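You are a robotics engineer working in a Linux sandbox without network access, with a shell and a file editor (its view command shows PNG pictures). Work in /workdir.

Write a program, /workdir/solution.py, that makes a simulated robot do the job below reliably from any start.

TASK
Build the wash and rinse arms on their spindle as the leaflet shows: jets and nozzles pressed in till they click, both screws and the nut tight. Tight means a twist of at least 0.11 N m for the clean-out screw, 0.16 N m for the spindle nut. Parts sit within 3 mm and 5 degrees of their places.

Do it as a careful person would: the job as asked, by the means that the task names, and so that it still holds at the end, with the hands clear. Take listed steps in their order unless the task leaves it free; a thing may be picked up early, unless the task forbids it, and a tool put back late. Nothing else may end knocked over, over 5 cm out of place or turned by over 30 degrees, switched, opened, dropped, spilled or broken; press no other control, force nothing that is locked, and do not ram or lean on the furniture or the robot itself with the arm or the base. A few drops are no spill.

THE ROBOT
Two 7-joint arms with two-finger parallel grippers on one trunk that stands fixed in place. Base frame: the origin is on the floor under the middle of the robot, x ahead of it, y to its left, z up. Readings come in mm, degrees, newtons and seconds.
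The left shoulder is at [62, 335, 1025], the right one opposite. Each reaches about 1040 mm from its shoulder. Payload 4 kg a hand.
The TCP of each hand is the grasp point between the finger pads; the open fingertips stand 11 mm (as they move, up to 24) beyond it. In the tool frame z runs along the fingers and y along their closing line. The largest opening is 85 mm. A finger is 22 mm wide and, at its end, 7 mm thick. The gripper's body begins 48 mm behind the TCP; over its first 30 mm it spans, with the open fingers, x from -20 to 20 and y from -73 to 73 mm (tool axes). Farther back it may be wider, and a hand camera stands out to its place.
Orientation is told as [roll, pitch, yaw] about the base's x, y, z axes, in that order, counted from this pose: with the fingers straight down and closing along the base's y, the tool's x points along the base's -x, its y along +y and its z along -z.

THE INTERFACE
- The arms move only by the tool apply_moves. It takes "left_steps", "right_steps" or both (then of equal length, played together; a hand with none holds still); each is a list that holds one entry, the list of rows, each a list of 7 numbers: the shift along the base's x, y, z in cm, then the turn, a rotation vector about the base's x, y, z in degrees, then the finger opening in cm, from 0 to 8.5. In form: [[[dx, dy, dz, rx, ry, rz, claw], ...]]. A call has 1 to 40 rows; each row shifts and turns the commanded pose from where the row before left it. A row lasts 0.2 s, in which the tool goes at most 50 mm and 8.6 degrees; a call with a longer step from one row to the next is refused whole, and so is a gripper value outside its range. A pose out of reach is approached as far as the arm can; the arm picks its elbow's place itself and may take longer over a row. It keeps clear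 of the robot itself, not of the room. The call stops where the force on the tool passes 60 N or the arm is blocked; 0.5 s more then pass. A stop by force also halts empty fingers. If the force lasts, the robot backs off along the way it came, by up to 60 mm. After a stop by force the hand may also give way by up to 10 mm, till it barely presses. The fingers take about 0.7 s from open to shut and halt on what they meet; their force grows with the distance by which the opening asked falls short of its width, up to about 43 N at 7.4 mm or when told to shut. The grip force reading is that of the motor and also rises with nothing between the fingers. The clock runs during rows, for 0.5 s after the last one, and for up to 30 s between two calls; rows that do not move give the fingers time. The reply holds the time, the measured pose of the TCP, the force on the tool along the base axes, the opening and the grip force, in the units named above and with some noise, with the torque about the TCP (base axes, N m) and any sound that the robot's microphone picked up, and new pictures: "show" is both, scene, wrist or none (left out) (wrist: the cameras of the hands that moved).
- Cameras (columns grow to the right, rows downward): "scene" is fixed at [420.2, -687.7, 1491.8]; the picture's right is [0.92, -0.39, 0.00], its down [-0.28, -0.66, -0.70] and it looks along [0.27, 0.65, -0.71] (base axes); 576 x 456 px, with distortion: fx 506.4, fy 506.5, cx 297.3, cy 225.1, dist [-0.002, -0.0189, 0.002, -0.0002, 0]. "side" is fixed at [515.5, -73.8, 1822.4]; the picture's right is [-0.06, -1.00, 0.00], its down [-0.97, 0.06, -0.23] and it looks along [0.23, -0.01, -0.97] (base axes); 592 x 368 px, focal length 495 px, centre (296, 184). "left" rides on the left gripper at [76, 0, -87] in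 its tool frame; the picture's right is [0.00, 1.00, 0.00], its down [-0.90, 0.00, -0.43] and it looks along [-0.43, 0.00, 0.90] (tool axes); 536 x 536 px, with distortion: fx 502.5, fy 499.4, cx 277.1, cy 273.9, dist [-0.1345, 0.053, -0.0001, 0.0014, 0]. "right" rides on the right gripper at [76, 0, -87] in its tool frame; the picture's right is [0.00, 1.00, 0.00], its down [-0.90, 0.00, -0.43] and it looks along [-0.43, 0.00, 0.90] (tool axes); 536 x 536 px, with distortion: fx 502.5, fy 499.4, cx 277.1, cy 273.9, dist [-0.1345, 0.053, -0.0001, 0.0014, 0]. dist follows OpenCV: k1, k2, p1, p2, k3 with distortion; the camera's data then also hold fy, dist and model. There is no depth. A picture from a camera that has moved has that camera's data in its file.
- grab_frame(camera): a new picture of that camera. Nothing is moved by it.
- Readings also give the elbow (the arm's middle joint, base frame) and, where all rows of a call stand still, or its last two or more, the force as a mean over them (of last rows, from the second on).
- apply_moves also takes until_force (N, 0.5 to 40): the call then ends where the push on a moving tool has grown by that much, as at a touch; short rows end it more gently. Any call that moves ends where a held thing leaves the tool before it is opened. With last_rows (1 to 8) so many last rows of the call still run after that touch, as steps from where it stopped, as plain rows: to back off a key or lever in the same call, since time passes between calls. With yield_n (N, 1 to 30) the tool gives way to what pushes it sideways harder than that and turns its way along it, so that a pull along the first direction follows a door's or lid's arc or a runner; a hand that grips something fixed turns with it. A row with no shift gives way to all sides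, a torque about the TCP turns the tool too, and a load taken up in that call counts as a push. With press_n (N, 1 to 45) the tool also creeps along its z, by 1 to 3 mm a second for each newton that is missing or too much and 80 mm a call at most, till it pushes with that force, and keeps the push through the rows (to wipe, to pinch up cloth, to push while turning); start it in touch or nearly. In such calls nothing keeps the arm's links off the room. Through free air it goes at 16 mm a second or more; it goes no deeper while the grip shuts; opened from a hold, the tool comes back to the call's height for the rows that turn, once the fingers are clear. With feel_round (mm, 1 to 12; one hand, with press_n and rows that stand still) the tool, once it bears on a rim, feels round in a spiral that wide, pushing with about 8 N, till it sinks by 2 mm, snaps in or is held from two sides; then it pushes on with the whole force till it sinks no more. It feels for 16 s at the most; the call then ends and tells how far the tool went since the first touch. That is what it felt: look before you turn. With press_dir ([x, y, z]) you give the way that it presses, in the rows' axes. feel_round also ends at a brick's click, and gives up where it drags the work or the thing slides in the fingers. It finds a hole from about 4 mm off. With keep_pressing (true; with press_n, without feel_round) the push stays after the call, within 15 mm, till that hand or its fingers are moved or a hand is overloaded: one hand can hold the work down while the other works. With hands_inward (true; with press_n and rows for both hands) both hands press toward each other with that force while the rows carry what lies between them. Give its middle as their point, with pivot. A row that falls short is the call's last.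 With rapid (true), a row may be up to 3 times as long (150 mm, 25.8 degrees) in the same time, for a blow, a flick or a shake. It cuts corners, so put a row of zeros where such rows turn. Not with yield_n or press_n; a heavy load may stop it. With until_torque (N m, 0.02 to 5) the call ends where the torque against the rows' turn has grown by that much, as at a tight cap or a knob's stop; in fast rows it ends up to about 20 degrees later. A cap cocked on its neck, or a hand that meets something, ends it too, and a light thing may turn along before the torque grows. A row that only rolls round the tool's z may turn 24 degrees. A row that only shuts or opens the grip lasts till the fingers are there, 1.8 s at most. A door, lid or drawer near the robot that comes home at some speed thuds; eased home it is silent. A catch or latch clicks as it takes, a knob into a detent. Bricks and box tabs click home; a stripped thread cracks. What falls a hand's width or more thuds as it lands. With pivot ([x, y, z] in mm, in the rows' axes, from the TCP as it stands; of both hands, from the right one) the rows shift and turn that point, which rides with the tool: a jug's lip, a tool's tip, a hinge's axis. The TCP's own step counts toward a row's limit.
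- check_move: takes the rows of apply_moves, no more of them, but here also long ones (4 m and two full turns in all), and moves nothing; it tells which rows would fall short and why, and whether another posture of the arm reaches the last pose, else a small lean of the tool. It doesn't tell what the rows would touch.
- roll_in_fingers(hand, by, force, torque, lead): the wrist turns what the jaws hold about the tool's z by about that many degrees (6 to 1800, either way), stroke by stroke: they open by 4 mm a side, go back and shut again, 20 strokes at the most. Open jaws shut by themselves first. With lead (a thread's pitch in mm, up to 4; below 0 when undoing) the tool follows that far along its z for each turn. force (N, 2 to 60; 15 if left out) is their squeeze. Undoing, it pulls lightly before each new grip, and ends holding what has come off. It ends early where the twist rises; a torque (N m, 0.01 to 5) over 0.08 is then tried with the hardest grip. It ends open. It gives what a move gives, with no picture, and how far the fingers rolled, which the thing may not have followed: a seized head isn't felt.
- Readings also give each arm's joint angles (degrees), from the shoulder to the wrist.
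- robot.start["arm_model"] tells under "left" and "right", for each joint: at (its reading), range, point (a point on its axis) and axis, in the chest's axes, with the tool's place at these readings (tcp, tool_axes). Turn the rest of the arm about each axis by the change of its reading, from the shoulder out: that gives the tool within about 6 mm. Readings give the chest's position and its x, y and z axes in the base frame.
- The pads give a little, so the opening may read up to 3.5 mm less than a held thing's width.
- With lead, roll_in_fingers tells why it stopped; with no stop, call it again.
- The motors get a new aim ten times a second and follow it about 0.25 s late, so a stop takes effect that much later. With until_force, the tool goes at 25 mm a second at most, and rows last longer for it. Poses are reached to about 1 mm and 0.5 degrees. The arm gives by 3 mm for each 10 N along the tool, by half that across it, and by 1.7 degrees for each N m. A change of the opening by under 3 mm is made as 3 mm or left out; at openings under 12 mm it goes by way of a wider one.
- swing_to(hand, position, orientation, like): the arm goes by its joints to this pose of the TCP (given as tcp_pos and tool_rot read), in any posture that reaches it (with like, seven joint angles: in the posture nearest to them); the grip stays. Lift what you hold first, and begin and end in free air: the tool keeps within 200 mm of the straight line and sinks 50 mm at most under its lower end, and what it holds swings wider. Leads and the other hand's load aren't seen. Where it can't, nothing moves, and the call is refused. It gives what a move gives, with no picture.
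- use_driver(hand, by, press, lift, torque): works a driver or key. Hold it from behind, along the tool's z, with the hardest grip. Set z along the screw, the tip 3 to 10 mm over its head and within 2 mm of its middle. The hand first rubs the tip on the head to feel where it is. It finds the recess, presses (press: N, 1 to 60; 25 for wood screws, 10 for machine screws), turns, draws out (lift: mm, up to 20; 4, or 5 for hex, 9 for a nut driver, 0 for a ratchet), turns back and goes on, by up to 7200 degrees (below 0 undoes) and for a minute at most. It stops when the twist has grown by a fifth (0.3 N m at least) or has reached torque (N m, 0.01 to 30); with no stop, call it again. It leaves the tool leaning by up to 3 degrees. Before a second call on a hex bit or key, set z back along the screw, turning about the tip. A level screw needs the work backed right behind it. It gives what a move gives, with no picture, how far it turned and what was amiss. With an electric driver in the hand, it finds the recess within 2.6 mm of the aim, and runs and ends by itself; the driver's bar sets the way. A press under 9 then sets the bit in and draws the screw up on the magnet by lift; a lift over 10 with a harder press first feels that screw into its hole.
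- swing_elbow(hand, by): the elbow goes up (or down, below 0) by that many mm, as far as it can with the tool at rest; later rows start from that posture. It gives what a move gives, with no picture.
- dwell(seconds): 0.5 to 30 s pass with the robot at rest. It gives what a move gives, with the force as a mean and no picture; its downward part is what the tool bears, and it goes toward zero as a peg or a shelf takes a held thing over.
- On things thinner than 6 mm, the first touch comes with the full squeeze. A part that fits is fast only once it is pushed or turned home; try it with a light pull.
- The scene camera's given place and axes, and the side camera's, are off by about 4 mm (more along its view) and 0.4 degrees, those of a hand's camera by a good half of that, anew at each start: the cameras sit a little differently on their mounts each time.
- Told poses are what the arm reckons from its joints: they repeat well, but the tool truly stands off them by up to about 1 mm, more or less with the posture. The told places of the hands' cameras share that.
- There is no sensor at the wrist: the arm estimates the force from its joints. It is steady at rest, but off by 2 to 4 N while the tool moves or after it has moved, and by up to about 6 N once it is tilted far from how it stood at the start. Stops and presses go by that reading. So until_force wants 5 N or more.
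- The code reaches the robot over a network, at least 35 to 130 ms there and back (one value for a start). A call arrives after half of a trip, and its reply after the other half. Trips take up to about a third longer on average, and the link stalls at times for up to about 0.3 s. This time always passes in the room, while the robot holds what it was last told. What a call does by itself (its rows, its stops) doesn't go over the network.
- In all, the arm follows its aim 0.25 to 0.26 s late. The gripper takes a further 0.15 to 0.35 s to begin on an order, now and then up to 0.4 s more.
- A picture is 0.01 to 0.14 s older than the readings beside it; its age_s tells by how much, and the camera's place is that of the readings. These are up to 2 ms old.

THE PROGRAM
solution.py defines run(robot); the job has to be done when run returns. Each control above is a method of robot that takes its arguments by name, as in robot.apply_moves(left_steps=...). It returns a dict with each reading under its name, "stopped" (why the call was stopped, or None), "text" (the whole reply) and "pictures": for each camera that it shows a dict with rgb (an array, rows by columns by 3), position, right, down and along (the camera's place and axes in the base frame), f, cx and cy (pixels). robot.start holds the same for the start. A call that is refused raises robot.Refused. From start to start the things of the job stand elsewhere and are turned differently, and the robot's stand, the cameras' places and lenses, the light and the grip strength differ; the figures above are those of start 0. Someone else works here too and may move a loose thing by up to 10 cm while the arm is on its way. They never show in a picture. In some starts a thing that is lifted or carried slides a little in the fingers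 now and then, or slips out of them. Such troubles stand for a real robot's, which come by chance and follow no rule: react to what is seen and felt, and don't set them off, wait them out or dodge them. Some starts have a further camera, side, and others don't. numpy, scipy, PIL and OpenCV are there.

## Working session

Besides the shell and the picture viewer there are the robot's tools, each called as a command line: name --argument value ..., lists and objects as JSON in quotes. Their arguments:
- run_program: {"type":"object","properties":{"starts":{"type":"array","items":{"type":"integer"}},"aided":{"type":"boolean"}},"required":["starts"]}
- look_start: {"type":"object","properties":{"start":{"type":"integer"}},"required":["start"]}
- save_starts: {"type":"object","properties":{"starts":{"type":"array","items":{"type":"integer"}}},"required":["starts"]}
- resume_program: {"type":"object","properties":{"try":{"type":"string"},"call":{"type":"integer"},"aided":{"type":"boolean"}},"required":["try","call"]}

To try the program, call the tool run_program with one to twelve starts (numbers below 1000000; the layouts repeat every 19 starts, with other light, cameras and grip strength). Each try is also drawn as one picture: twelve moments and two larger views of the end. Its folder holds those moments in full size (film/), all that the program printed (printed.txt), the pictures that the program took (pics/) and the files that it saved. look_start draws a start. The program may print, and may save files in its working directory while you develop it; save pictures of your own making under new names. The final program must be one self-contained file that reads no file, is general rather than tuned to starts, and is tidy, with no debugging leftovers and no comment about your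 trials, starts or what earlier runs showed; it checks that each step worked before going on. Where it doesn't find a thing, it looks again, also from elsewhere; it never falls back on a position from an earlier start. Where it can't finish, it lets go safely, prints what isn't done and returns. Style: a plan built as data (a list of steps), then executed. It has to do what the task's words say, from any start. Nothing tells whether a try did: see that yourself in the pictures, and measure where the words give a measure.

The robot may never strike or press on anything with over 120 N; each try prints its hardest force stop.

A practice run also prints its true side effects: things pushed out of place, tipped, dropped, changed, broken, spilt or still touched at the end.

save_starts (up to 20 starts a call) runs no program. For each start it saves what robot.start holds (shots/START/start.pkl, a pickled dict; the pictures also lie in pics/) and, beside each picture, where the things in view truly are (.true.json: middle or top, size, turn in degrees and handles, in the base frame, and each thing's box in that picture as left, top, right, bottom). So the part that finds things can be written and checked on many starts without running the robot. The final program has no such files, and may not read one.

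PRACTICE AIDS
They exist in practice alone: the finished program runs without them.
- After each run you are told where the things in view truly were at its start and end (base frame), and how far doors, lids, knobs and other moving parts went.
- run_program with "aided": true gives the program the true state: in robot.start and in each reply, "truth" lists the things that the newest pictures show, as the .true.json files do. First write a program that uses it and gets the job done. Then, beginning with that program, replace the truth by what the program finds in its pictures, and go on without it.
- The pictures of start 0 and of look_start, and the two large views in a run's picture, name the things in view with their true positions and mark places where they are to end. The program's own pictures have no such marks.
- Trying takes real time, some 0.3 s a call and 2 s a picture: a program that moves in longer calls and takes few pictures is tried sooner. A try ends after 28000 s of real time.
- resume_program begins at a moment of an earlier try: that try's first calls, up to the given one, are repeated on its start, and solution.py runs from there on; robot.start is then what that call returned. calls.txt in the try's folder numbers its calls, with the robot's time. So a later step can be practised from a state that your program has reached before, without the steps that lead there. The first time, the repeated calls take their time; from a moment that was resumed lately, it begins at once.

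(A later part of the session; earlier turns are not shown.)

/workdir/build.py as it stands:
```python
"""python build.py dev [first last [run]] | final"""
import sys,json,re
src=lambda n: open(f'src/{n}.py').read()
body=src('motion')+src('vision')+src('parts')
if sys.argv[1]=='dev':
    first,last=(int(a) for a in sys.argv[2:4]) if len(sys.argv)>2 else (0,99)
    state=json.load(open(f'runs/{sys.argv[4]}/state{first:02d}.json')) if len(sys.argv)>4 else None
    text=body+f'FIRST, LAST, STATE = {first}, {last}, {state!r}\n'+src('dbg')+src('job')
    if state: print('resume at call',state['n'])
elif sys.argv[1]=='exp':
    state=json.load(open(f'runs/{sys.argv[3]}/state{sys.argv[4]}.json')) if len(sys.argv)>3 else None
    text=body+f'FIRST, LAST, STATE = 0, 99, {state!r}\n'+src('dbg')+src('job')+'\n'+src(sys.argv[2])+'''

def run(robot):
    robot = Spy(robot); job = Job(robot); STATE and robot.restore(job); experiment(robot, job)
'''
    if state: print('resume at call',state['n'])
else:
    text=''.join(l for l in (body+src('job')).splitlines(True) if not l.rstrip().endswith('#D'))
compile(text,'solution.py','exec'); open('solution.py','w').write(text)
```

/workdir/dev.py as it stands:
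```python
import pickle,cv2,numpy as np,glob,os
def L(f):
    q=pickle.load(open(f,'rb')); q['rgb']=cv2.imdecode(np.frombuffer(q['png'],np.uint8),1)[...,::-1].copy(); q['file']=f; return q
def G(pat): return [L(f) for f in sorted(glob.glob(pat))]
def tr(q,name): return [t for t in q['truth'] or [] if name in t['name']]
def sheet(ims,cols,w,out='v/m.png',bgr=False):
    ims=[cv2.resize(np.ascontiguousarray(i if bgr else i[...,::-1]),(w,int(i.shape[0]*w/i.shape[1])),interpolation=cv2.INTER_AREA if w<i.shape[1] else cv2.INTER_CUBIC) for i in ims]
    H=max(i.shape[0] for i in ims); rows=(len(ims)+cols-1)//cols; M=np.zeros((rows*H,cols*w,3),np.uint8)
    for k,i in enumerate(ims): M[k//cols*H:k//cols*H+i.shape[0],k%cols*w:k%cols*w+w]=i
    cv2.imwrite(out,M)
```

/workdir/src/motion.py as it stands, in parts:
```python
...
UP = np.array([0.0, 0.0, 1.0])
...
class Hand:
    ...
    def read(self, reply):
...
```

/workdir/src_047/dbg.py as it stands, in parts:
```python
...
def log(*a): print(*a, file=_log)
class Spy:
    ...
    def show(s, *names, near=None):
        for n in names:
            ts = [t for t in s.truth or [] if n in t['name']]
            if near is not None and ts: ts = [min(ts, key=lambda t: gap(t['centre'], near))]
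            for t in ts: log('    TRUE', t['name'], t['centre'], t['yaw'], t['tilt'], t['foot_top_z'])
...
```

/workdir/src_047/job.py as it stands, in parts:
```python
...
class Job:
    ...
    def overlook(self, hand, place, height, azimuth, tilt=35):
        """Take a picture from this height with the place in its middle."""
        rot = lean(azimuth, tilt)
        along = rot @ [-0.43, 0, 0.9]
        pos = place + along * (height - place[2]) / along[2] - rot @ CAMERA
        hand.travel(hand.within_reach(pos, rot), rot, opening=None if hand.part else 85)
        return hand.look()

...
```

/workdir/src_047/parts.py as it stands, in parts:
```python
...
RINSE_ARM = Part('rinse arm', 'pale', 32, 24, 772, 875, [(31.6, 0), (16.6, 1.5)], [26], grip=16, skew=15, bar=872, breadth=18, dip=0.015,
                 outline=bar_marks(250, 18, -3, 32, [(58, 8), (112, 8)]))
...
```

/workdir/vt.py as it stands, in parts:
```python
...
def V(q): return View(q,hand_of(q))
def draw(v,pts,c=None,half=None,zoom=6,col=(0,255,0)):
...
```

```bash
cd /workdir && cat > src/e10.py <<'E'
def prepare(job):
    for h in (job.left, job.right):
        h.aim, h.aim_rot, h.opening = h.pos, h.rot, 0
    job.steadied = True; job.spot = np.array([807.4, -182.7, 884.0]); job.angles[RINSE_ARM] = 121.0
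    job.right.part = None; job.right.clicked = False

def experiment(robot, job):
    prepare(job)
    hand = job.right
    robot.tag = 'side'
    views = [job.overlook(hand, job.spot - UP * 8, h, az, t) for az, t, h in ((10, 60, 960), (50, 60, 960), (-25, 60, 960))]
    for v in views:
        log(v.eye.round(1))
    robot.show('nozzle'); robot.show('rinse arm')
E
python - <<'E'
s=open('/workdir/src/e10.py').read()
s=s.replace("((10, 60, 960), (50, 60, 960), (-25, 60, 960))","((10, 75, 985), (50, 75, 985), (75, 70, 985))")
open('/workdir/src/e10.py','w').write(s)
E
python build.py exp e10 049_start1 26; sed -n 788,792p runs/049_start1/calls.txt
```

```text
resume at call 614
788 1281.0 s apply_moves
789 1282.2 s apply_moves
790 1282.3 s grab_frame
791 1283.7 s apply_moves
792 1284.4 s apply_moves
```

resume_program --try "049_start1" --call 790 --aided true

```text
start 1: the program ran to its end; ended at 1297 s after 9 calls; force stops 0; side effects: wash arms rinse is still touched; picture: runs/050_start1/film.png
truly, at the start (base frame, mm): spindle stand middle [752.0, -86.0, 820.0], turned -55.0 degrees; thrust washer middle [613.0, 324.0, 752.0], turned -81.0 degrees; bearing bush middle [622.0, 267.0, 765.0], turned -81.0 degrees; wash arm middle [783.0, 237.0, 764.0], turned -81.0 degrees; arm spacer middle [631.0, 213.0, 759.0], turned -81.0 degrees; rinse arm middle [710.0, 226.0, 760.0], turned -81.0 degrees; top washer middle [639.0, 160.0, 752.0], turned -81.0 degrees; clean-out screw middle [790.0, -420.0, 765.0], turned -90.0 degrees; clean-out screw middle [725.0, -420.0, 765.0], turned -90.0 degrees; wash jet middle [790.0, -265.0, 759.0], turned -90.0 degrees; wash jet middle [790.0, -315.0, 759.0], turned -90.0 degrees; wash jet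 middle [790.0, -365.0, 759.0], turned -90.0 degrees; wash jet middle [725.0, -265.0, 759.0], turned -90.0 degrees; wash jet middle [725.0, -315.0, 759.0], turned -90.0 degrees; wash jet middle [725.0, -365.0, 759.0], turned -90.0 degrees; rinse nozzle middle [660.0, -265.0, 758.0], turned -90.0 degrees
truly, at the end (base frame, mm): spindle stand middle [752.0, -86.0, 820.0], turned -55.0 degrees; thrust washer middle [752.0, -85.0, 790.0], turned -66.0 degrees; bearing bush middle [752.0, -85.0, 812.0], turned -42.0 degrees; wash arm middle [752.0, -86.0, 811.0], turned -156.0 degrees; arm spacer middle [752.0, -85.0, 840.0], turned -106.0 degrees; rinse arm middle [753.0, -86.0, 863.0], turned 120.0 degrees; top washer middle [639.0, 160.0, 752.0], turned -81.0 degrees; clean-out screw middle [637.0, -137.0, 827.0], turned -68.0 degrees; clean-out screw middle [867.0, -35.0, 827.0], turned 113.0 degrees; wash jet middle [712.0, -104.0, 824.0], turned -69.0 degrees; wash jet middle [818.0, -57.0, 824.0], turned 109.0 degrees; wash jet middle [844.0, -45.0, 824.0], turned 115.0 degrees; wash jet middle [793.0, -68.0, 824.0], turned 110.0 degrees; wash jet middle [686.0, -115.0, 824.0], turned -68.0 degrees; wash jet middle [661.0, -126.0, 824.0], turned -67.0 degrees; rinse nozzle middle [697.0, 11.0, 879.0], turned 118.0 degrees
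```

```bash
cd /workdir && cat > side.py <<'E'
from vt import *
import glob,sys
def load(f):
    q=pickle.load(open(f,'rb')); q['file']=f; q['rgb']=cv2.imdecode(np.frombuffer(q['png'],np.uint8),1)[...,::-1]; return q
ims=[]
for f in sorted(glob.glob(f'runs/{sys.argv[1]}/p*_side.pkl'))[:6]:
    v=V(load(f)); c=np.array([807.4,-182.7,878.]); ims.append(draw(v,c[None]+[[0,0,-100]],c=c,half=60))
while len(ims)%3: ims.append(ims[0]*0)
cv2.imwrite('v/m.png',np.vstack([np.hstack(ims[i:i+3]) for i in range(0,len(ims),3)])[...,::-1])
E
python side.py 050_start1; grep TRUE runs/050_start1/log.txt
```

```text
    TRUE rinse nozzle [697.0, 11.0, 879.0] 118.0 3 [868.0, 889.0]
    TRUE rinse arm [753.0, -86.0, 863.0] 120.0 2 [847.0, 880.0]
```

View /workdir/v/m.png

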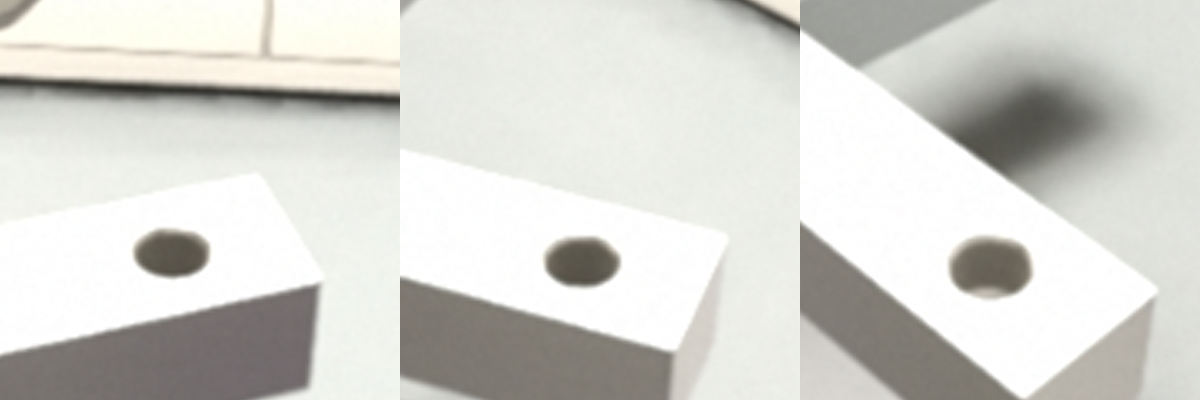

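```bash
cd /workdir && cat runs/050_start1/log.txt | tail -30; ls runs/050_start1; cat src/e10.py; cat side.py
```

```text
 615 r 12  [745.1, -193.0, 889.6] [0.5, 75.2, -169.2] F[3.6, 5.5, 2.6] Tz-0.72 w85.2 t1291.4/14  
 616 r 1  [744.9, -193.2, 889.4] [0.6, 75.0, -169.3] F[2.9, 4.2, 2.3] Tz-0.56 w85.2 t1292.1/16  
 618 r 5  [766.0, -230.4, 890.6] [-0.1, 74.9, -130.0] F[2.8, 5.4, 0.7] Tz-0.2 w85.2 t1294.3/24  
 619 r 1  [766.4, -230.9, 890.1] [-0.2, 74.9, -130.2] F[3.1, 6.3, 0.4] Tz-0.19 w85.2 t1295.0/27  
 621 r 4  [793.8, -231.0, 883.3] [-0.8, 69.8, -105.8] F[1.5, 4.3, 0.3] Tz0.0 w85.2 t1296.5/32  
 622 r 1  [794.1, -231.3, 883.8] [-0.6, 69.9, -105.8] F[1.3, 5.6, -0.4] Tz-0.06 w85.2 t1297.3/35  
[ 683.7 -207.   984.1]
[ 728.7 -281.   984.9]
[ 783.8 -284.9  983.8]
    TRUE rinse nozzle [697.0, 11.0, 879.0] 118.0 3 [868.0, 889.0]
    TRUE rinse arm [753.0, -86.0, 863.0] 120.0 2 [847.0, 880.0]
calls.txt
film
film.png
log.txt
p617_r_side.pkl
p620_r_side.pkl
p623_r_side.pkl
pics
printed.txt
solution.py
def prepare(job):
    for h in (job.left, job.right):
        h.aim, h.aim_rot, h.opening = h.pos, h.rot, 0
    job.steadied = True; job.spot = np.array([807.4, -182.7, 884.0]); job.angles[RINSE_ARM] = 121.0
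    job.right.part = None; job.right.clicked = False

def experiment(robot, job):
    prepare(job)
    hand = job.right
    robot.tag = 'side'
    views = [job.overlook(hand, job.spot - UP * 8, h, az, t) for az, t, h in ((10, 75, 985), (50, 75, 985), (75, 70, 985))]
    for v in views:
        log(v.eye.round(1))
    robot.show('nozzle'); robot.show('rinse arm')
from vt import *
import glob,sys
def load(f):
    q=pickle.load(open(f,'rb')); q['file']=f; q['rgb']=cv2.imdecode(np.frombuffer(q['png'],np.uint8),1)[...,::-1]; return q
ims=[]
for f in sorted(glob.glob(f'runs/{sys.argv[1]}/p*_side.pkl'))[:6]:
    v=V(load(f)); c=np.array([807.4,-182.7,878.]); ims.append(draw(v,c[None]+[[0,0,-100]],c=c,half=60))
while len(ims)%3: ims.append(ims[0]*0)
cv2.imwrite('v/m.png',np.vstack([np.hstack(ims[i:i+3]) for i in range(0,len(ims),3)])[...,::-1])
```

```bash
cd /workdir && wc -l src/*.py && cat src/job.py
```

```text
    58 src/dbg.py
    21 src/e1.py
    14 src/e10.py
    41 src/e2.py
    25 src/e3.py
    14 src/e4.py
    23 src/e5.py
    29 src/e6.py
    16 src/e7.py
    22 src/e8.py
    10 src/e9.py
   761 src/job.py
   258 src/motion.py
   108 src/motion_v0.py
   154 src/parts.py
   129 src/stray0.py
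    35 src/t11.py
    21 src/t12.py
   217 src/vision.py
  1956 total

# ---------------------------------------------------------------- the job

class Job:
    """The steps of the work, and what is known of the things on the table."""

    def __init__(self, robot):
        self.robot = robot
        self.left, self.right = Hand(robot, 'left'), Hand(robot, 'right')
        self.rest = {self.left: np.array([590.0, 245, 1050]), self.right: np.array([600.0, -345, 1030])}
        self.spindle, self.plate = None, None
        self.angles = {}        # for each arm on the spindle, where its first half points
        self.steadied = False   # whether the left hand holds the rinse arm on the spindle
        self.tried = []         # the grips that have failed on a part that got away
        self.shortfall = 0.0    # how much farther to push an arm, after pushes that did not reach it
        self.spot = None        # once a screw, jet or nozzle stands in its hole, where its top belongs

    # ---- looking about

    def wake(self):
        """Bring both hands over their mats and find how each camera sits, from the fingers in its picture."""
        for hand in (self.right, self.left):
            hand.swing(self.rest[hand], lean(0, 35))
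            shifts = []
            for offset in ([25, 0, -20], [0, 0, 0]):
                hand.go((self.rest[hand] + offset, lean(0, 35), 40), opening=85)
                self.robot.tag = 'calib'  #D
                view = hand.look()
                place, _, score = view.fit(turned(pad_marks(85.2), view.rot), view.tcp, reach=8, rise=9, step=1.0, hide=False)
                if score < 0.4:
                    raise Trouble(f'the {hand.side} camera does not show its fingers')
                shifts.append((view.tcp - place) @ view.rot)
            hand.camera_shift = hand.camera_shift + np.mean(shifts, axis=0)
            log('calib', np.round(shifts, 2), score)  #D

    def park(self, hand):
        if hand is self.left and self.steadied:
            self.steadied = False
            self.let_go(hand, 60)
        if np.linalg.norm(hand.aim - self.rest[hand]) > 5:
            hand.travel(self.rest[hand], lean(0, 35), opening=None if hand.part else 85)

    def other(self, hand):
        return self.left if hand is self.right else self.right

    def overlook(self, hand, place, height, azimuth, tilt=35):
        """Take a picture from this height with the place in its middle."""
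        rot = lean(azimuth, tilt)
        along = rot @ [-0.43, 0, 0.9]
        pos = place + along * (height - place[2]) / along[2] - rot @ CAMERA
        hand.travel(hand.within_reach(pos, rot), rot, opening=None if hand.part else 85)
        return hand.look()

    def find_stand(self):
        hand = self.right
        self.park(self.other(hand))
        middle = np.array([735.0, -75, STAND.top]) if self.spindle is None else at_height(self.spindle, STAND.top)
        self.robot.tag = 'stand'  #D
        for offset in ([0, 0, 0], [-90, 0, 0], [80, 0, 0], [0, 90, 0], [0, -90, 0]):
            view = self.overlook(hand, middle + offset, 1130, bearing(middle - hand.shoulder))
            found = view.search(STAND, STAND.top, on_mat=False)
            if self.angles and not found:       # the arms may hide its boss
                found = [view.fit(STAND.outline, middle, self.plate, reach=6, swing=4, step=1.0)]
            log('stand', found[:2])  #D
            if found and found[0][2] >= STAND.clear:
                self.spindle, plate, _ = found[0]
                for arm in self.angles:
                    self.angles[arm] += wrap(plate - self.plate, 180)
                self.plate = plate
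                self.sight_arms(view)
                return
        raise Trouble('the stand is not to be seen')

    def sight_spindle(self, view):
        """Measure the spindle's place anew in a close picture."""
        place, angle, score = view.fit(STAND.marks, at_height(self.spindle, STAND.top), self.plate, reach=6, swing=3, step=1.0)
        tip, _, tip_score = view.fit(TIP_MARKS, at_height(self.spindle, SPINDLE_TIP), reach=4.5, step=0.4, hide=False)
        log('spindle', place.round(1), round(angle, 1), round(score, 2), tip.round(2), round(tip_score, 2))  #D
        if tip_score < 0.3 or score < 0.15:
            raise Moved('the stand is not where it was')
        self.spindle = tip

    def sight_plate(self, view):
        """See that the stand is still there."""
        place, angle, score = view.fit(STAND.outline, at_height(self.spindle, STAND.top), self.plate, reach=6, swing=4, step=1.0)
        log('plate', place.round(1), round(angle, 1), round(score, 2))  #D
        if score < STAND.clear:
            raise Moved('the stand is not where it was')
        self.plate = angle

    def sight_arm(self, view, arm):
        """Note where an arm on the spindle points."""
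        _, angle, score = view.fit(arm.outline, at_height(self.spindle, arm.seated), self.angles[arm], reach=3, swing=90, step=1.2)
        log('arm', arm.name, round(angle, 1), round(score, 2), 'expected', round(self.angles[arm], 1))  #D
        self.robot.show(arm.name, 'stand')  #D
        if score < 0.25:
            raise Moved(f'the {arm.name} is not to be seen on the spindle')
        self.angles[arm] += wrap(angle - self.angles[arm], 180)

    def sight_arms(self, view):
        """Note where the arms point. The wash arm cannot be measured while the rinse arm lies over it."""
        for arm in reversed(self.angles):
            if all(abs(wrap(self.angles[arm] - angle, 180)) > 15 for upper, angle in self.angles.items() if upper.bar > arm.bar):
                self.sight_arm(view, arm)

    def survey(self):
        """Look at the stand from above and note where its arms point."""
        self.park(self.left)
        self.robot.tag = 'arm'  #D
        view = self.overlook(self.right, at_height(self.spindle, 850), 1150, bearing(self.spindle - self.right.shoulder))
        self.sight_plate(view)
        self.sight_arms(view)

    def find(self, hand, part):
        """Look over the hand's mat for a part of this kind. Gives its top's place and its angle."""
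        self.robot.tag = 'survey'  #D
        if hand.ready is not None:
            place, hand.ready = hand.ready, None
            return place, 0.0
        for offset in ([0, 0, 0], [50, -45, -30], [-40, 45, 0]):
            hand.travel(self.rest[hand] + offset, lean(0, 35), opening=85)
            found = hand.look().search(part, part.top, on_mat=True)
            log('find', part.name, [(p[:2].round(1).tolist(), round(a), round(s, 2)) for p, a, s in found])  #D
            hand.others = [place for place, _, _ in found[1:]]
            if found:
                return found[0][:2]
        raise Lost(hand, part, 'is not on its mat')

    # ---- taking and holding

    def take(self, hand, part):
        """Pick a part off its mat, unless the hand has it already."""
        if hand.part is part:
            return
        place, angle = self.find(hand, part)
        azimuth = 0.0
        if part.outline is not None:
            azimuth = min((wrap(angle + turn) for turn in (part.skew, -part.skew, 180 + part.skew, 180 - part.skew)),
                          key=lambda turn: hand.span(place, lean(turn, part.tilt)))
        rot = lean(azimuth, part.tilt)
        hand.origin = place, rot
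        hand.travel(at_height(place, 797) - toe(rot, part.diameter), rot, opening=part.diameter + 10)
        self.robot.tag = 'near'  #D
        view = hand.look()
        place, angle, score = view.fit(part.marks, place, angle, reach=5, swing=0 if part.outline is None else 2, step=0.5)
        log('near', place.round(2), round(angle, 1), round(score, 2), view.tinted(part.tint, place + part.face).mean())  #D
        self.robot.show(part.name, near=place)  #D
        if score < part.clear * 0.8 or view.tinted(part.tint, place + part.face).mean() < part.share / 2:
            raise Lost(hand, part, 'is not where it was seen')
        if place[2] == part.top:
            hand.seats.append([*place[:2], MAT + 8, min(part.diameter / 2, 11)])
        self.grasp(hand, part, place, place - UP * part.grip - heading(azimuth) * 1.5 - toe(rot, part.diameter), rot, part.grip + 4)
        self.check_hold(hand)

    def grasp(self, hand, part, point, pos, rot, height):
        """Come down to this pose, gently from that height on, shut the fingers on the part at the point and lift it."""
        hand.go((pos + UP * height, rot, 15))
        if not hand.move((pos, rot, 4), until_force=9) and hand.pos[2] > pos[2] + 2:
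            hand.go((hand.pos + UP * 40, None, 20))
            raise Lost(hand, part, 'does not go between the fingers')
        hand.part, hand.hold, hand.origin = part, (point - hand.pos) @ hand.rot * [1, 0, 1], (point, rot)
        hand.go(opening=0)
        hand.go((pos + UP * 14, rot, 4), (pos + UP * 45, rot, 16))
        self.check_width(hand)

    def check_width(self, hand):
        if abs(hand.width + 0.6 - hand.part.diameter) > 2.5:
            part = hand.part
            self.put_back(hand)
            raise Lost(hand, part, 'does not sit in the fingers')

    def check_hold(self, hand, view=None):
        """See that the part is still in the fingers, and how it sits there."""
        part = hand.part
        self.check_width(hand)
        self.robot.tag = 'held'  #D
        view = view or hand.look()
        top, _, score = view.fit(part.rims, hand.held_top(), reach=3, step=0.4)
        slid, _, slid_score = view.fit(part.rims, hand.held_top(), reach=4.8, rise=6, step=0.6)
        log('slid', (slid - top).round(1), round(slid_score - score, 2))  #D
        if slid_score > score + 0.08:
            top, score = slid, slid_score
        log('held', part.name, 'shift', ((top - hand.held_top()) @ spin(bearing(hand.rot[:, 0]))).round(2), round(score, 2), top.round(1))  #D
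        self.robot.show(part.name, near=top)  #D
        if score >= part.clear * 0.7:
            hand.hold = (top - hand.pos) @ hand.rot

    def let_go(self, hand, rise, wider=10):
        hand.part = None
        hand.go(opening=hand.width + wider)
        hand.go((hand.aim + UP * 12, None, 6), (hand.aim + UP * rise, None, 25))

    def put_back(self, hand):
        """Set what the hand holds down where it was taken."""
        if hand.part and hand.width > 5:
            place, rot = hand.origin
            hand.travel(hand.carrying(place + UP * 40, rot), rot)
            self.lower(hand, place[2], 4)
        self.let_go(hand, 40)

    # ---- a part that got away

    def recover(self, hand, part):
        """Find a part that got away, and handle it till it stands upright to be taken as usual."""
        if hand.part:
            self.put_back(hand)
        for _ in range(4):
            hand.rise()
            hand.swing(self.rest[hand], lean(0, 35))
            self.park(self.other(hand))
            middle, axis, floor, posts = self.hunt(hand, part)
            if axis[2] < -0.988:
                hand.astray, hand.ready = None, middle - axis * part.middle
                return
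            if gap(middle, self.spindle) < 190:
                for arm in reversed(self.angles):
                    self.turn(arm, bearing(middle - self.spindle) + 90, 30, 180)
            self.regrip(hand, part, middle, axis, floor, posts)
        raise Trouble(f'the {part.name} does not stand up')

    def built(self):
        """The spindle and the arms on it, as posts."""
        return [[*self.spindle[:2], NUT.seated, 30]] + [[*(self.spindle + heading(angle) * radius)[:2], arm.seated + 15, 22]
                                                        for arm, angle in self.angles.items() for radius in range(-126, 127, 21)]

    def hunt(self, hand, part):
        """Look for a part, farther and farther from where it last was.

        Gives the middle of its head, its axis, the height of the floor under it and the low things round it as posts.
        """
        last, seen = at_height(hand.origin[0], MAT), []
        known = [(place - UP * part.height / 3, part.diameter / 2 + 5) for place in hand.others]
        known += [(np.array([x, y, top - 25]), radius + 15) for x, y, top, radius in self.built()] + [(at_height(self.spindle, 790), 45)]
        centres = sorted(grid([640, 800], self.rest[hand][1] + np.array([-230, 0, 230]), [MAT]), key=lambda centre: gap(centre, last))
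        for centre in [last, *centres]:
            self.robot.tag = 'hunt'  #D
            view = self.overlook(hand, centre, 1130, bearing(centre - hand.shoulder))
            for place in sorted(view.blobs(part, known), key=lambda place: gap(place, last)):
                if not 525 < place[0] < 940 or any(gap(place, other) < 12 for other in seen):
                    continue
                seen.append(place)
                azimuth = bearing(place - hand.shoulder)
                self.robot.tag = 'examine'  #D
                views = [self.overlook(hand, place + spin(azimuth) @ offset, 1060, azimuth) for offset in ([17, 105, 0], [-100, 0, 0], [17, -105, 0])]
                middle, axis, score = locate(views, part, place)
                log('locate', part.name, place.round(), middle.round(1), axis.round(2), round(score, 2))  #D
                self.robot.show(part.name, near=middle)  #D
                if score > 0.32:
                    around = at_height(middle, MAT) + grid(*[np.arange(-32, 33, 4)] * 2)
                    mat = around[views[1].tinted('purple', around)]
                    on_mat = np.linalg.norm(mat - middle, axis=1).min(initial=99) < 20 and gap(mat.mean(axis=0), middle) < 13
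                    floor = MAT if on_mat or middle[2] - part.depth(axis) > MAT - 2 else TABLE
                    hand.origin = middle, hand.rot
                    return *at_rest(part, middle, axis, floor), floor, [[*point, 3] for point in mat if floor == TABLE]
        raise Trouble(f'the {part.name} is not to be found')

    def surroundings(self, hand, stray):
        """Look over the hand's mat. Gives what stands there as posts, and a bare spot on the table."""
        self.park(hand)
        self.robot.tag = 'around'  #D
        view = hand.look()
        posts = hand.seats + self.built()
        for part in KITS[hand.side]:
            posts += [[*place, part.diameter / 2] for place, _, _ in view.search(part, part.top, on_mat=True) if gap(place, stray) > 14]
        places = grid(np.arange(570, 800, 10), self.rest[hand][1] + np.arange(-200, 201, 10), [TABLE])
        discs = places[:, None] + np.vstack([circle(size, count=16)[:, :3] for size in (20, 50, 80)])
        bare = (view.in_sight(discs) & view.tinted('pale', discs)).mean(axis=1)
        return posts, places[np.argmax(bare - np.linalg.norm(places - self.rest[hand], axis=1) / 2000)]
< truncated lines 289-477 >
            self.robot.tag = 'hole'  #D
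            view = hand.look()
            self.check_hold(hand, view)
            hub, angle, score = view.fit(arm.marks, at_height(self.spindle, arm.seated), self.angles[arm], reach=2.5, swing=12, step=0.8)
            guess = at_height(hub, arm.bar) + heading(angle + 180 * half) * radius
            hole, _, hole_score = view.fit(part.hole, guess, reach=2, step=0.3)
            log('hole', hub.round(1), round(angle, 1), round(score, 2), hole.round(2), (hole - guess).round(1), round(hole_score, 2))  #D
            self.robot.show(arm.name)  #D
            if score < 0.2 or hole_score < 0.2:
                raise Moved(f'the hole for the {part.name} is not to be seen')
            self.angles[arm] = angle
            if gap(hole, view.eye) < 10:
                hand.go((hand.carrying(hole + UP * (22 + part.height), rot), rot, 20))
                hand.settle(hand.carrying(hole + UP * (3 + part.height), rot), rot, 0.3)
                log('miss', (hand.held_top() - hole).round(2))  #D
                return hole
        raise Trouble(f'the {part.name} does not come over its hole')

    def enter(self, part, half, radius):
        """Set a part from the mat into its hole, as deep as it goes freely."""
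        hand, arm = self.right, part.arm
        if not hand.part:
            self.present(arm, half)
        if arm is WASH_ARM:
            self.park(self.left)
        elif not self.steadied:
            self.steady(arm, 1 - half)
        self.take(hand, part)
        hole = self.over_hole(part, half, radius)
        hand.clicked = False
        expected = arm.bar + part.height - part.free - arm.dip * radius
        hand.move((hand.aim + UP * (expected - 3 - hand.held_top()[2]), None, 2))
        short = hand.held_top()[2] - expected
        log('entered', round(short, 1), (hand.held_top() - hole).round(1), hand.force)  #D
        self.robot.tag = 'entered'; self.robot.grab_frame(camera=hand.side); self.robot.show(part.name, arm.name, near=hole)  #D
        if short > 4 or part.free < 4:      # a short way in cannot be told from standing on the rim
            self.feel_in(hand, 2, force=9)
            log('felt', round(hand.held_top()[2] - expected, 1), (hand.held_top() - hole).round(1), hand.force)  #D
        if hand.held_top()[2] - expected > max(part.free - 2.5, 3.5):
            self.reject(part, 'does not enter its hole')
        self.spot = at_height(hole, part.seated) + heading(self.angles[arm] + 180 * half)

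    def reject(self, part, why):
        """Take a screw, jet or nozzle back to the mat, to be gripped anew."""
        self.spot = None
        self.right.go((self.right.aim + UP * 40, None, 8))
        self.put_back(self.right)
        raise Lost(self.right, part, why)

    def press(self, hand, most):
        """Press down in steps, keeping over the spot, till it clicks or the force is reached. Then ease off."""
        start, total, spot = hand.aim, np.zeros(3), self.spot
        down = -UP - hand.rot[:, 2] * [0.5, 0.5, 0]     # a leaning hand creeps forward under load
        while not (hand.clicked or hand.stopped) and hand.force[2] < min(most, 26) and total[2] > -40 and hand.held_top()[2] > spot[2] - 14:
            mend = np.clip(hand.force * 0.3 - (hand.held_top() - spot) * 1.5, -2, 2) * [1, 1, 0]
            hand.play([np.concatenate([down * 4 + mend, np.zeros(3)])])
            total = total + down * 4 + mend
        hand.aim = hand.pos if hand.stopped else start + total
        if not hand.clicked and 22 < hand.force[2] < most - 8:
            hand.play([np.zeros(6)] * 25, press_n=most, press_dir=unit(total).tolist())
            hand.aim, hand.aim_rot = hand.pos, hand.rot
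        log('pressed', hand.clicked, hand.force, (hand.held_top() - spot).round(1))  #D
        hand.move((at_height(start, hand.pos[2] + 1), None, 8))

    def push_home(self, part, radius, ahead):
        """See where a jet or nozzle stands in its hole, and press it with the shut fingertips, this far ahead of its middle."""
        hand = self.right
        azimuth = bearing(hand.rot[:, 0])
        rot = self.least_tilt(hand, [self.spot], azimuth)
        hand.go((at_height(self.spot - rot @ CAMERA, self.spot[2] + 52), rot, 25))
        self.robot.tag = 'stands'  #D
        top, _, score = hand.look().fit(part.rims, self.spot + UP * 2, reach=4, step=0.4)
        log('stands', (top - self.spot).round(1), round(score, 2), top.round(1)); self.robot.show(part.name, near=top)  #D
        if score >= part.clear:
            self.spot = at_height(top, part.seated)
        spot, dip = self.spot, part.arm.dip * radius
        hand.hold = np.array([-8.5 - ahead, 0, finger_end(0)])
        hand.go((hand.carrying(spot + UP * 26, rot), rot, 20), (hand.carrying(spot + UP * 14, rot), rot, 6), opening=0)
        hand.move((hand.carrying(spot - UP * (1 + dip)), None, 2))
        self.press(hand, 45)
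        gone = hand.held_top()[2] < spot[2] - 6 - dip and score < part.clear
        hand.go((hand.aim + UP * 30, None, 10))
        if gone and not hand.clicked:
            self.spot = None
            raise Lost(hand, part, 'has left its hole')

    def plug(self, part, half, radius):
        """Set a jet or a nozzle into its hole and press it till it clicks: in the grip, then with the shut fingertips."""
        hand = self.right
        if self.spot is None:
            self.enter(part, half, radius)
        spot = self.spot  #D
        if hand.part:
            self.press(hand, 26)
            self.robot.tag = 'pressed'; self.robot.grab_frame(camera=hand.side); self.robot.show(part.name, part.arm.name, near=spot)  #D
            if not hand.clicked:
                self.check_hold(hand)
                if gap(hand.held_top(), self.spot) > 3.5:
                    self.reject(part, 'has tipped in the fingers')
            self.let_go(hand, 30, wider=16)
        for ahead in (0, -2.5, 2):
            if not hand.clicked:
                self.push_home(part, radius, ahead)
        self.robot.tag = 'done'; self.robot.grab_frame(camera=hand.side); self.robot.show(part.name, part.arm.name, near=spot)  #D
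        log('CLICKED', hand.clicked)  #D
        if not hand.clicked:
            raise Trouble(f'the {part.name} does not click')
        self.spot = None

    def steady(self, arm, half):
        """Hold a half of the arm with the left hand, so that it stays put."""
        hand = self.left
        self.park(self.right)
        for z in (arm.bar + 45, arm.bar + 20):
            angle = self.angles[arm] + 180 * half
            rot = lean(angle + 180, 35)
            grasp = at_height(self.spindle, arm.bar - 12) + heading(angle) * 85 - toe(rot, arm.breadth)
            hand.travel(grasp + UP * (z - arm.bar + 12), rot, opening=arm.breadth + 24)
            self.robot.tag = 'bar'  #D
            hub, angle, score = hand.look().fit(arm.marks, at_height(self.spindle, arm.seated), self.angles[arm], reach=2.5, swing=8, step=0.8)
            log('bar', hub.round(1), round(angle, 1), round(score, 2))  #D
            if score < 0.25:
                raise Moved(f'the {arm.name} is not where it was')
            self.angles[arm] = angle
        rot = lean(angle + 180 * half + 180, 35)
        grasp = at_height(hub, arm.bar - 12) + heading(angle + 180 * half) * 85 - toe(rot, arm.breadth)
        hand.move((grasp, rot, 5), until_force=8)
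        self.steadied = True
        hand.go(opening=0)
        if abs(hand.width - arm.breadth) > 3:
            self.park(hand)
            raise Trouble(f'the {arm.name} is not in the fingers')

    def stand_back(self):
        self.park(self.right)
        self.park(self.left)

    def screw_in(self, half):
        """Stand a screw in its hole, take it from straight above and turn it tight."""
        hand = self.right
        if self.spot is None:
            self.enter(SCREW, half, 126)
        hand.part = None
        hand.go(opening=SCREW.diameter + 12)
        rot = lean(bearing(self.spindle - hand.shoulder), 0)
        hand.go((self.spot - UP * 10 - toe(rot, SCREW.diameter), rot, 5))
        self.robot.tag = 'stood'; self.robot.grab_frame(camera=hand.side); self.robot.show(SCREW.name, WASH_ARM.name, near=self.spot)  #D
        turned_by = 0
        for _ in range(3):
            hand.call('roll_in_fingers', by=1440, force=15, torque=0.25, lead=SCREW.pitch)
            turned_by += hand.reply['fingers rolled']
            if hand.stopped:
                break
        tight = 'twist' in (hand.stopped or '')
        log('SCREW', turned_by, hand.stopped)  #D
        hand.opening = hand.width
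        hand.go((hand.aim + UP * 70, None, 20))
        self.unwind(hand)
        self.robot.show(SCREW.name, near=self.spot)  #D
        if not tight:
            raise Trouble('the clean-out screw does not get tight')
        self.spot = None

    def unwind(self, hand):
        """Roll the tool about its own axis till the last joint is near its middle."""
        by = hand.reply[hand.side + '_joint angles'][6] * (-1 if hand.side == 'left' else 1)
        count = int(abs(by) // 22 + 1)
        hand.play([np.concatenate([np.zeros(3), hand.rot[:, 2] * by / count])] * count)
        hand.aim, hand.aim_rot = hand.pos, hand.rot

    # ---- the nut

    def set_nut(self):
        """Set the nut on the spindle's stud, down to where its thread begins."""
        hand = self.left
        self.take(hand, NUT)
        self.over_spindle(hand, aside=32)
        short = self.lower(hand, NUT.seated, 2, limit=6)
        log('nut entered', round(short, 1))  #D
        if short > NUT.thread + 3.5:
            self.feel_in(hand, 3)
            log('nut felt', hand.held_top().round(1))  #D
        if abs(hand.held_top()[2] - NUT.seated - NUT.thread) > 3.5:
            hand.go((hand.aim + UP * 40, None, 10))
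            raise Trouble('the spindle nut does not go onto its stud')
        hand.part = None

    def tighten_nut(self):
        """Turn the nut down, stroke by stroke, till two strokes near its seat have ended on a rising twist."""
        hand = self.left
        top, middle = hand.held_top(), bearing(self.spindle - hand.shoulder)

        def pose(angle, sunk=0.0):
            rot = lean(angle, NUT.tilt)
            return hand.carrying(top - UP * sunk, rot), rot

        def stroke(to, pitch):
            start = bearing(hand.aim_rot[:, 0])
            angles = np.linspace(start, to, int(abs(to - start) / 8) + 2)[1:]
            return [(*pose(angle, (start - angle) / 360 * pitch), 45) for angle in angles]

        half = max([10] + [a for a in range(15, 65, 5) if hand.span(*pose(middle + a)) < LONGEST_SPAN - 5])
        stops, home = 0, top[2] - NUT.thread
        while stops < 2 and top[2] > NUT.seated - 5:
            start = bearing(hand.rot[:, 0])
            hand.move(*stroke(middle - half, NUT.pitch), until_torque=0.6 if top[2] > home - 0.3 else 0.4)
            top = top - UP * max(start - bearing(hand.rot[:, 0]), 10) / 360 * NUT.pitch
            if hand.stopped and top[2] < NUT.seated + 4:
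                stops += 1
            log('stroke', round(start - bearing(hand.rot[:, 0]), 1), top.round(1), stops)  #D
            if stops < 2:
                hand.go(opening=NUT.diameter + 8)
                hand.go(*stroke(middle + half, 0))
                hand.go(opening=0)
        self.let_go(hand, 50)
        self.park(hand)
        if stops < 2:
            raise Failure('the spindle nut does not get tight')

    def swing_clear(self):
        self.turn(RINSE_ARM, self.working_angle(WASH_ARM), 25, 180)

    def line_up(self):
        """Turn both arms along the stand's plate, as the leaflet shows them: the lower one first, with the upper across it."""
        self.survey()
        for _ in range(7):
            by = wrap(self.plate - self.angles[WASH_ARM], 180)
            middle = self.angles[WASH_ARM] + by / 2 - np.sign(by) * 18
            self.turn(RINSE_ARM, middle + 90, max(8, 50 - abs(by) / 2), 180)
            by = wrap(self.plate - self.angles[WASH_ARM], 180)
            if abs(by) <= 2.5:
                return self.turn(RINSE_ARM, self.plate, 2.5, 180)
            self.push_round(WASH_ARM, by)
        raise Trouble('the arms do not line up')


def stacking(part):
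    return [(f'slide the {part.name} down the spindle', Job.stack, part),
            (f'see the {part.name} on its seat', Job.see_stacked, part)]


def screwing(half):
    return [('turn a clean-out screw tight into the wash arm', Job.screw_in, half),
            ('see where the wash arm points', Job.survey)]


def plugging(part, half, radii):
    return [(f'press a {part.name} into the {part.arm.name} till it clicks', Job.plug, part, half, radius) for radius in radii]


PLAN = [
    ('get ready', Job.wake),
    ('find the stand', Job.find_stand),
    *stacking(THRUST_WASHER), *stacking(BUSH), *stacking(WASH_ARM),
    *screwing(0), *screwing(1),
    *plugging(JET, 1, (72, 100)), *plugging(JET, 0, (44, 72, 100)),
    *plugging(JET, 1, (44,)),       # last, to rock the arm level again after the pushes on its other half
    *stacking(SPACER), *stacking(RINSE_ARM),
    *plugging(NOZZLE, 0, (58, 112)), ('let go of the rinse arm', Job.stand_back),
    *plugging(NOZZLE, 1, (58, 112)), ('let go of the rinse arm', Job.stand_back),
    ('swing the rinse arm clear of the mat', Job.swing_clear),
    *stacking(TOP_WASHER),
    ('set the spindle nut on', Job.set_nut),
    ('turn the spindle nut tight', Job.tighten_nut),
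    ('line up the arms', Job.line_up),
    ('take the hands clear', Job.stand_back),
]


def carry_out(job, action, arguments):
    """Do one step; after a trouble, find again what has moved or got away, and try again."""
    moved = False
    for attempt in range(ATTEMPTS):
        try:
            if moved:
                job.find_stand()
                moved = False
            for hand in (job.right, job.left):
                if hand.astray:
                    job.recover(hand, hand.astray)
            return action(job, *arguments)
        except Trouble as trouble:
            log('TROUBLE', trouble)  #D
            moved |= isinstance(trouble, Moved)
            if attempt == ATTEMPTS - 1:
                raise


def run(robot):
    robot = Spy(robot)  #D
    job = Job(robot)
    for number, (name, action, *arguments) in enumerate(PLAN):
        if robot.skip(job, number, name): continue  #D
        try:
            carry_out(job, action, arguments)
        except (Trouble, Failure, robot.Refused) as trouble:
            print(f'Stopped at {number}, because {trouble}.'); PLAN[number:] = []  #D
            print(f'Stopped, because {trouble}. Not done:', *(step[0] for step in PLAN[number:]), sep='\n- ')
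            for hand in (job.right, job.left):
                with contextlib.suppress(Trouble, robot.Refused):
                    job.put_back(hand)
                    job.park(hand)
            return
    print('The arms are built.')
```

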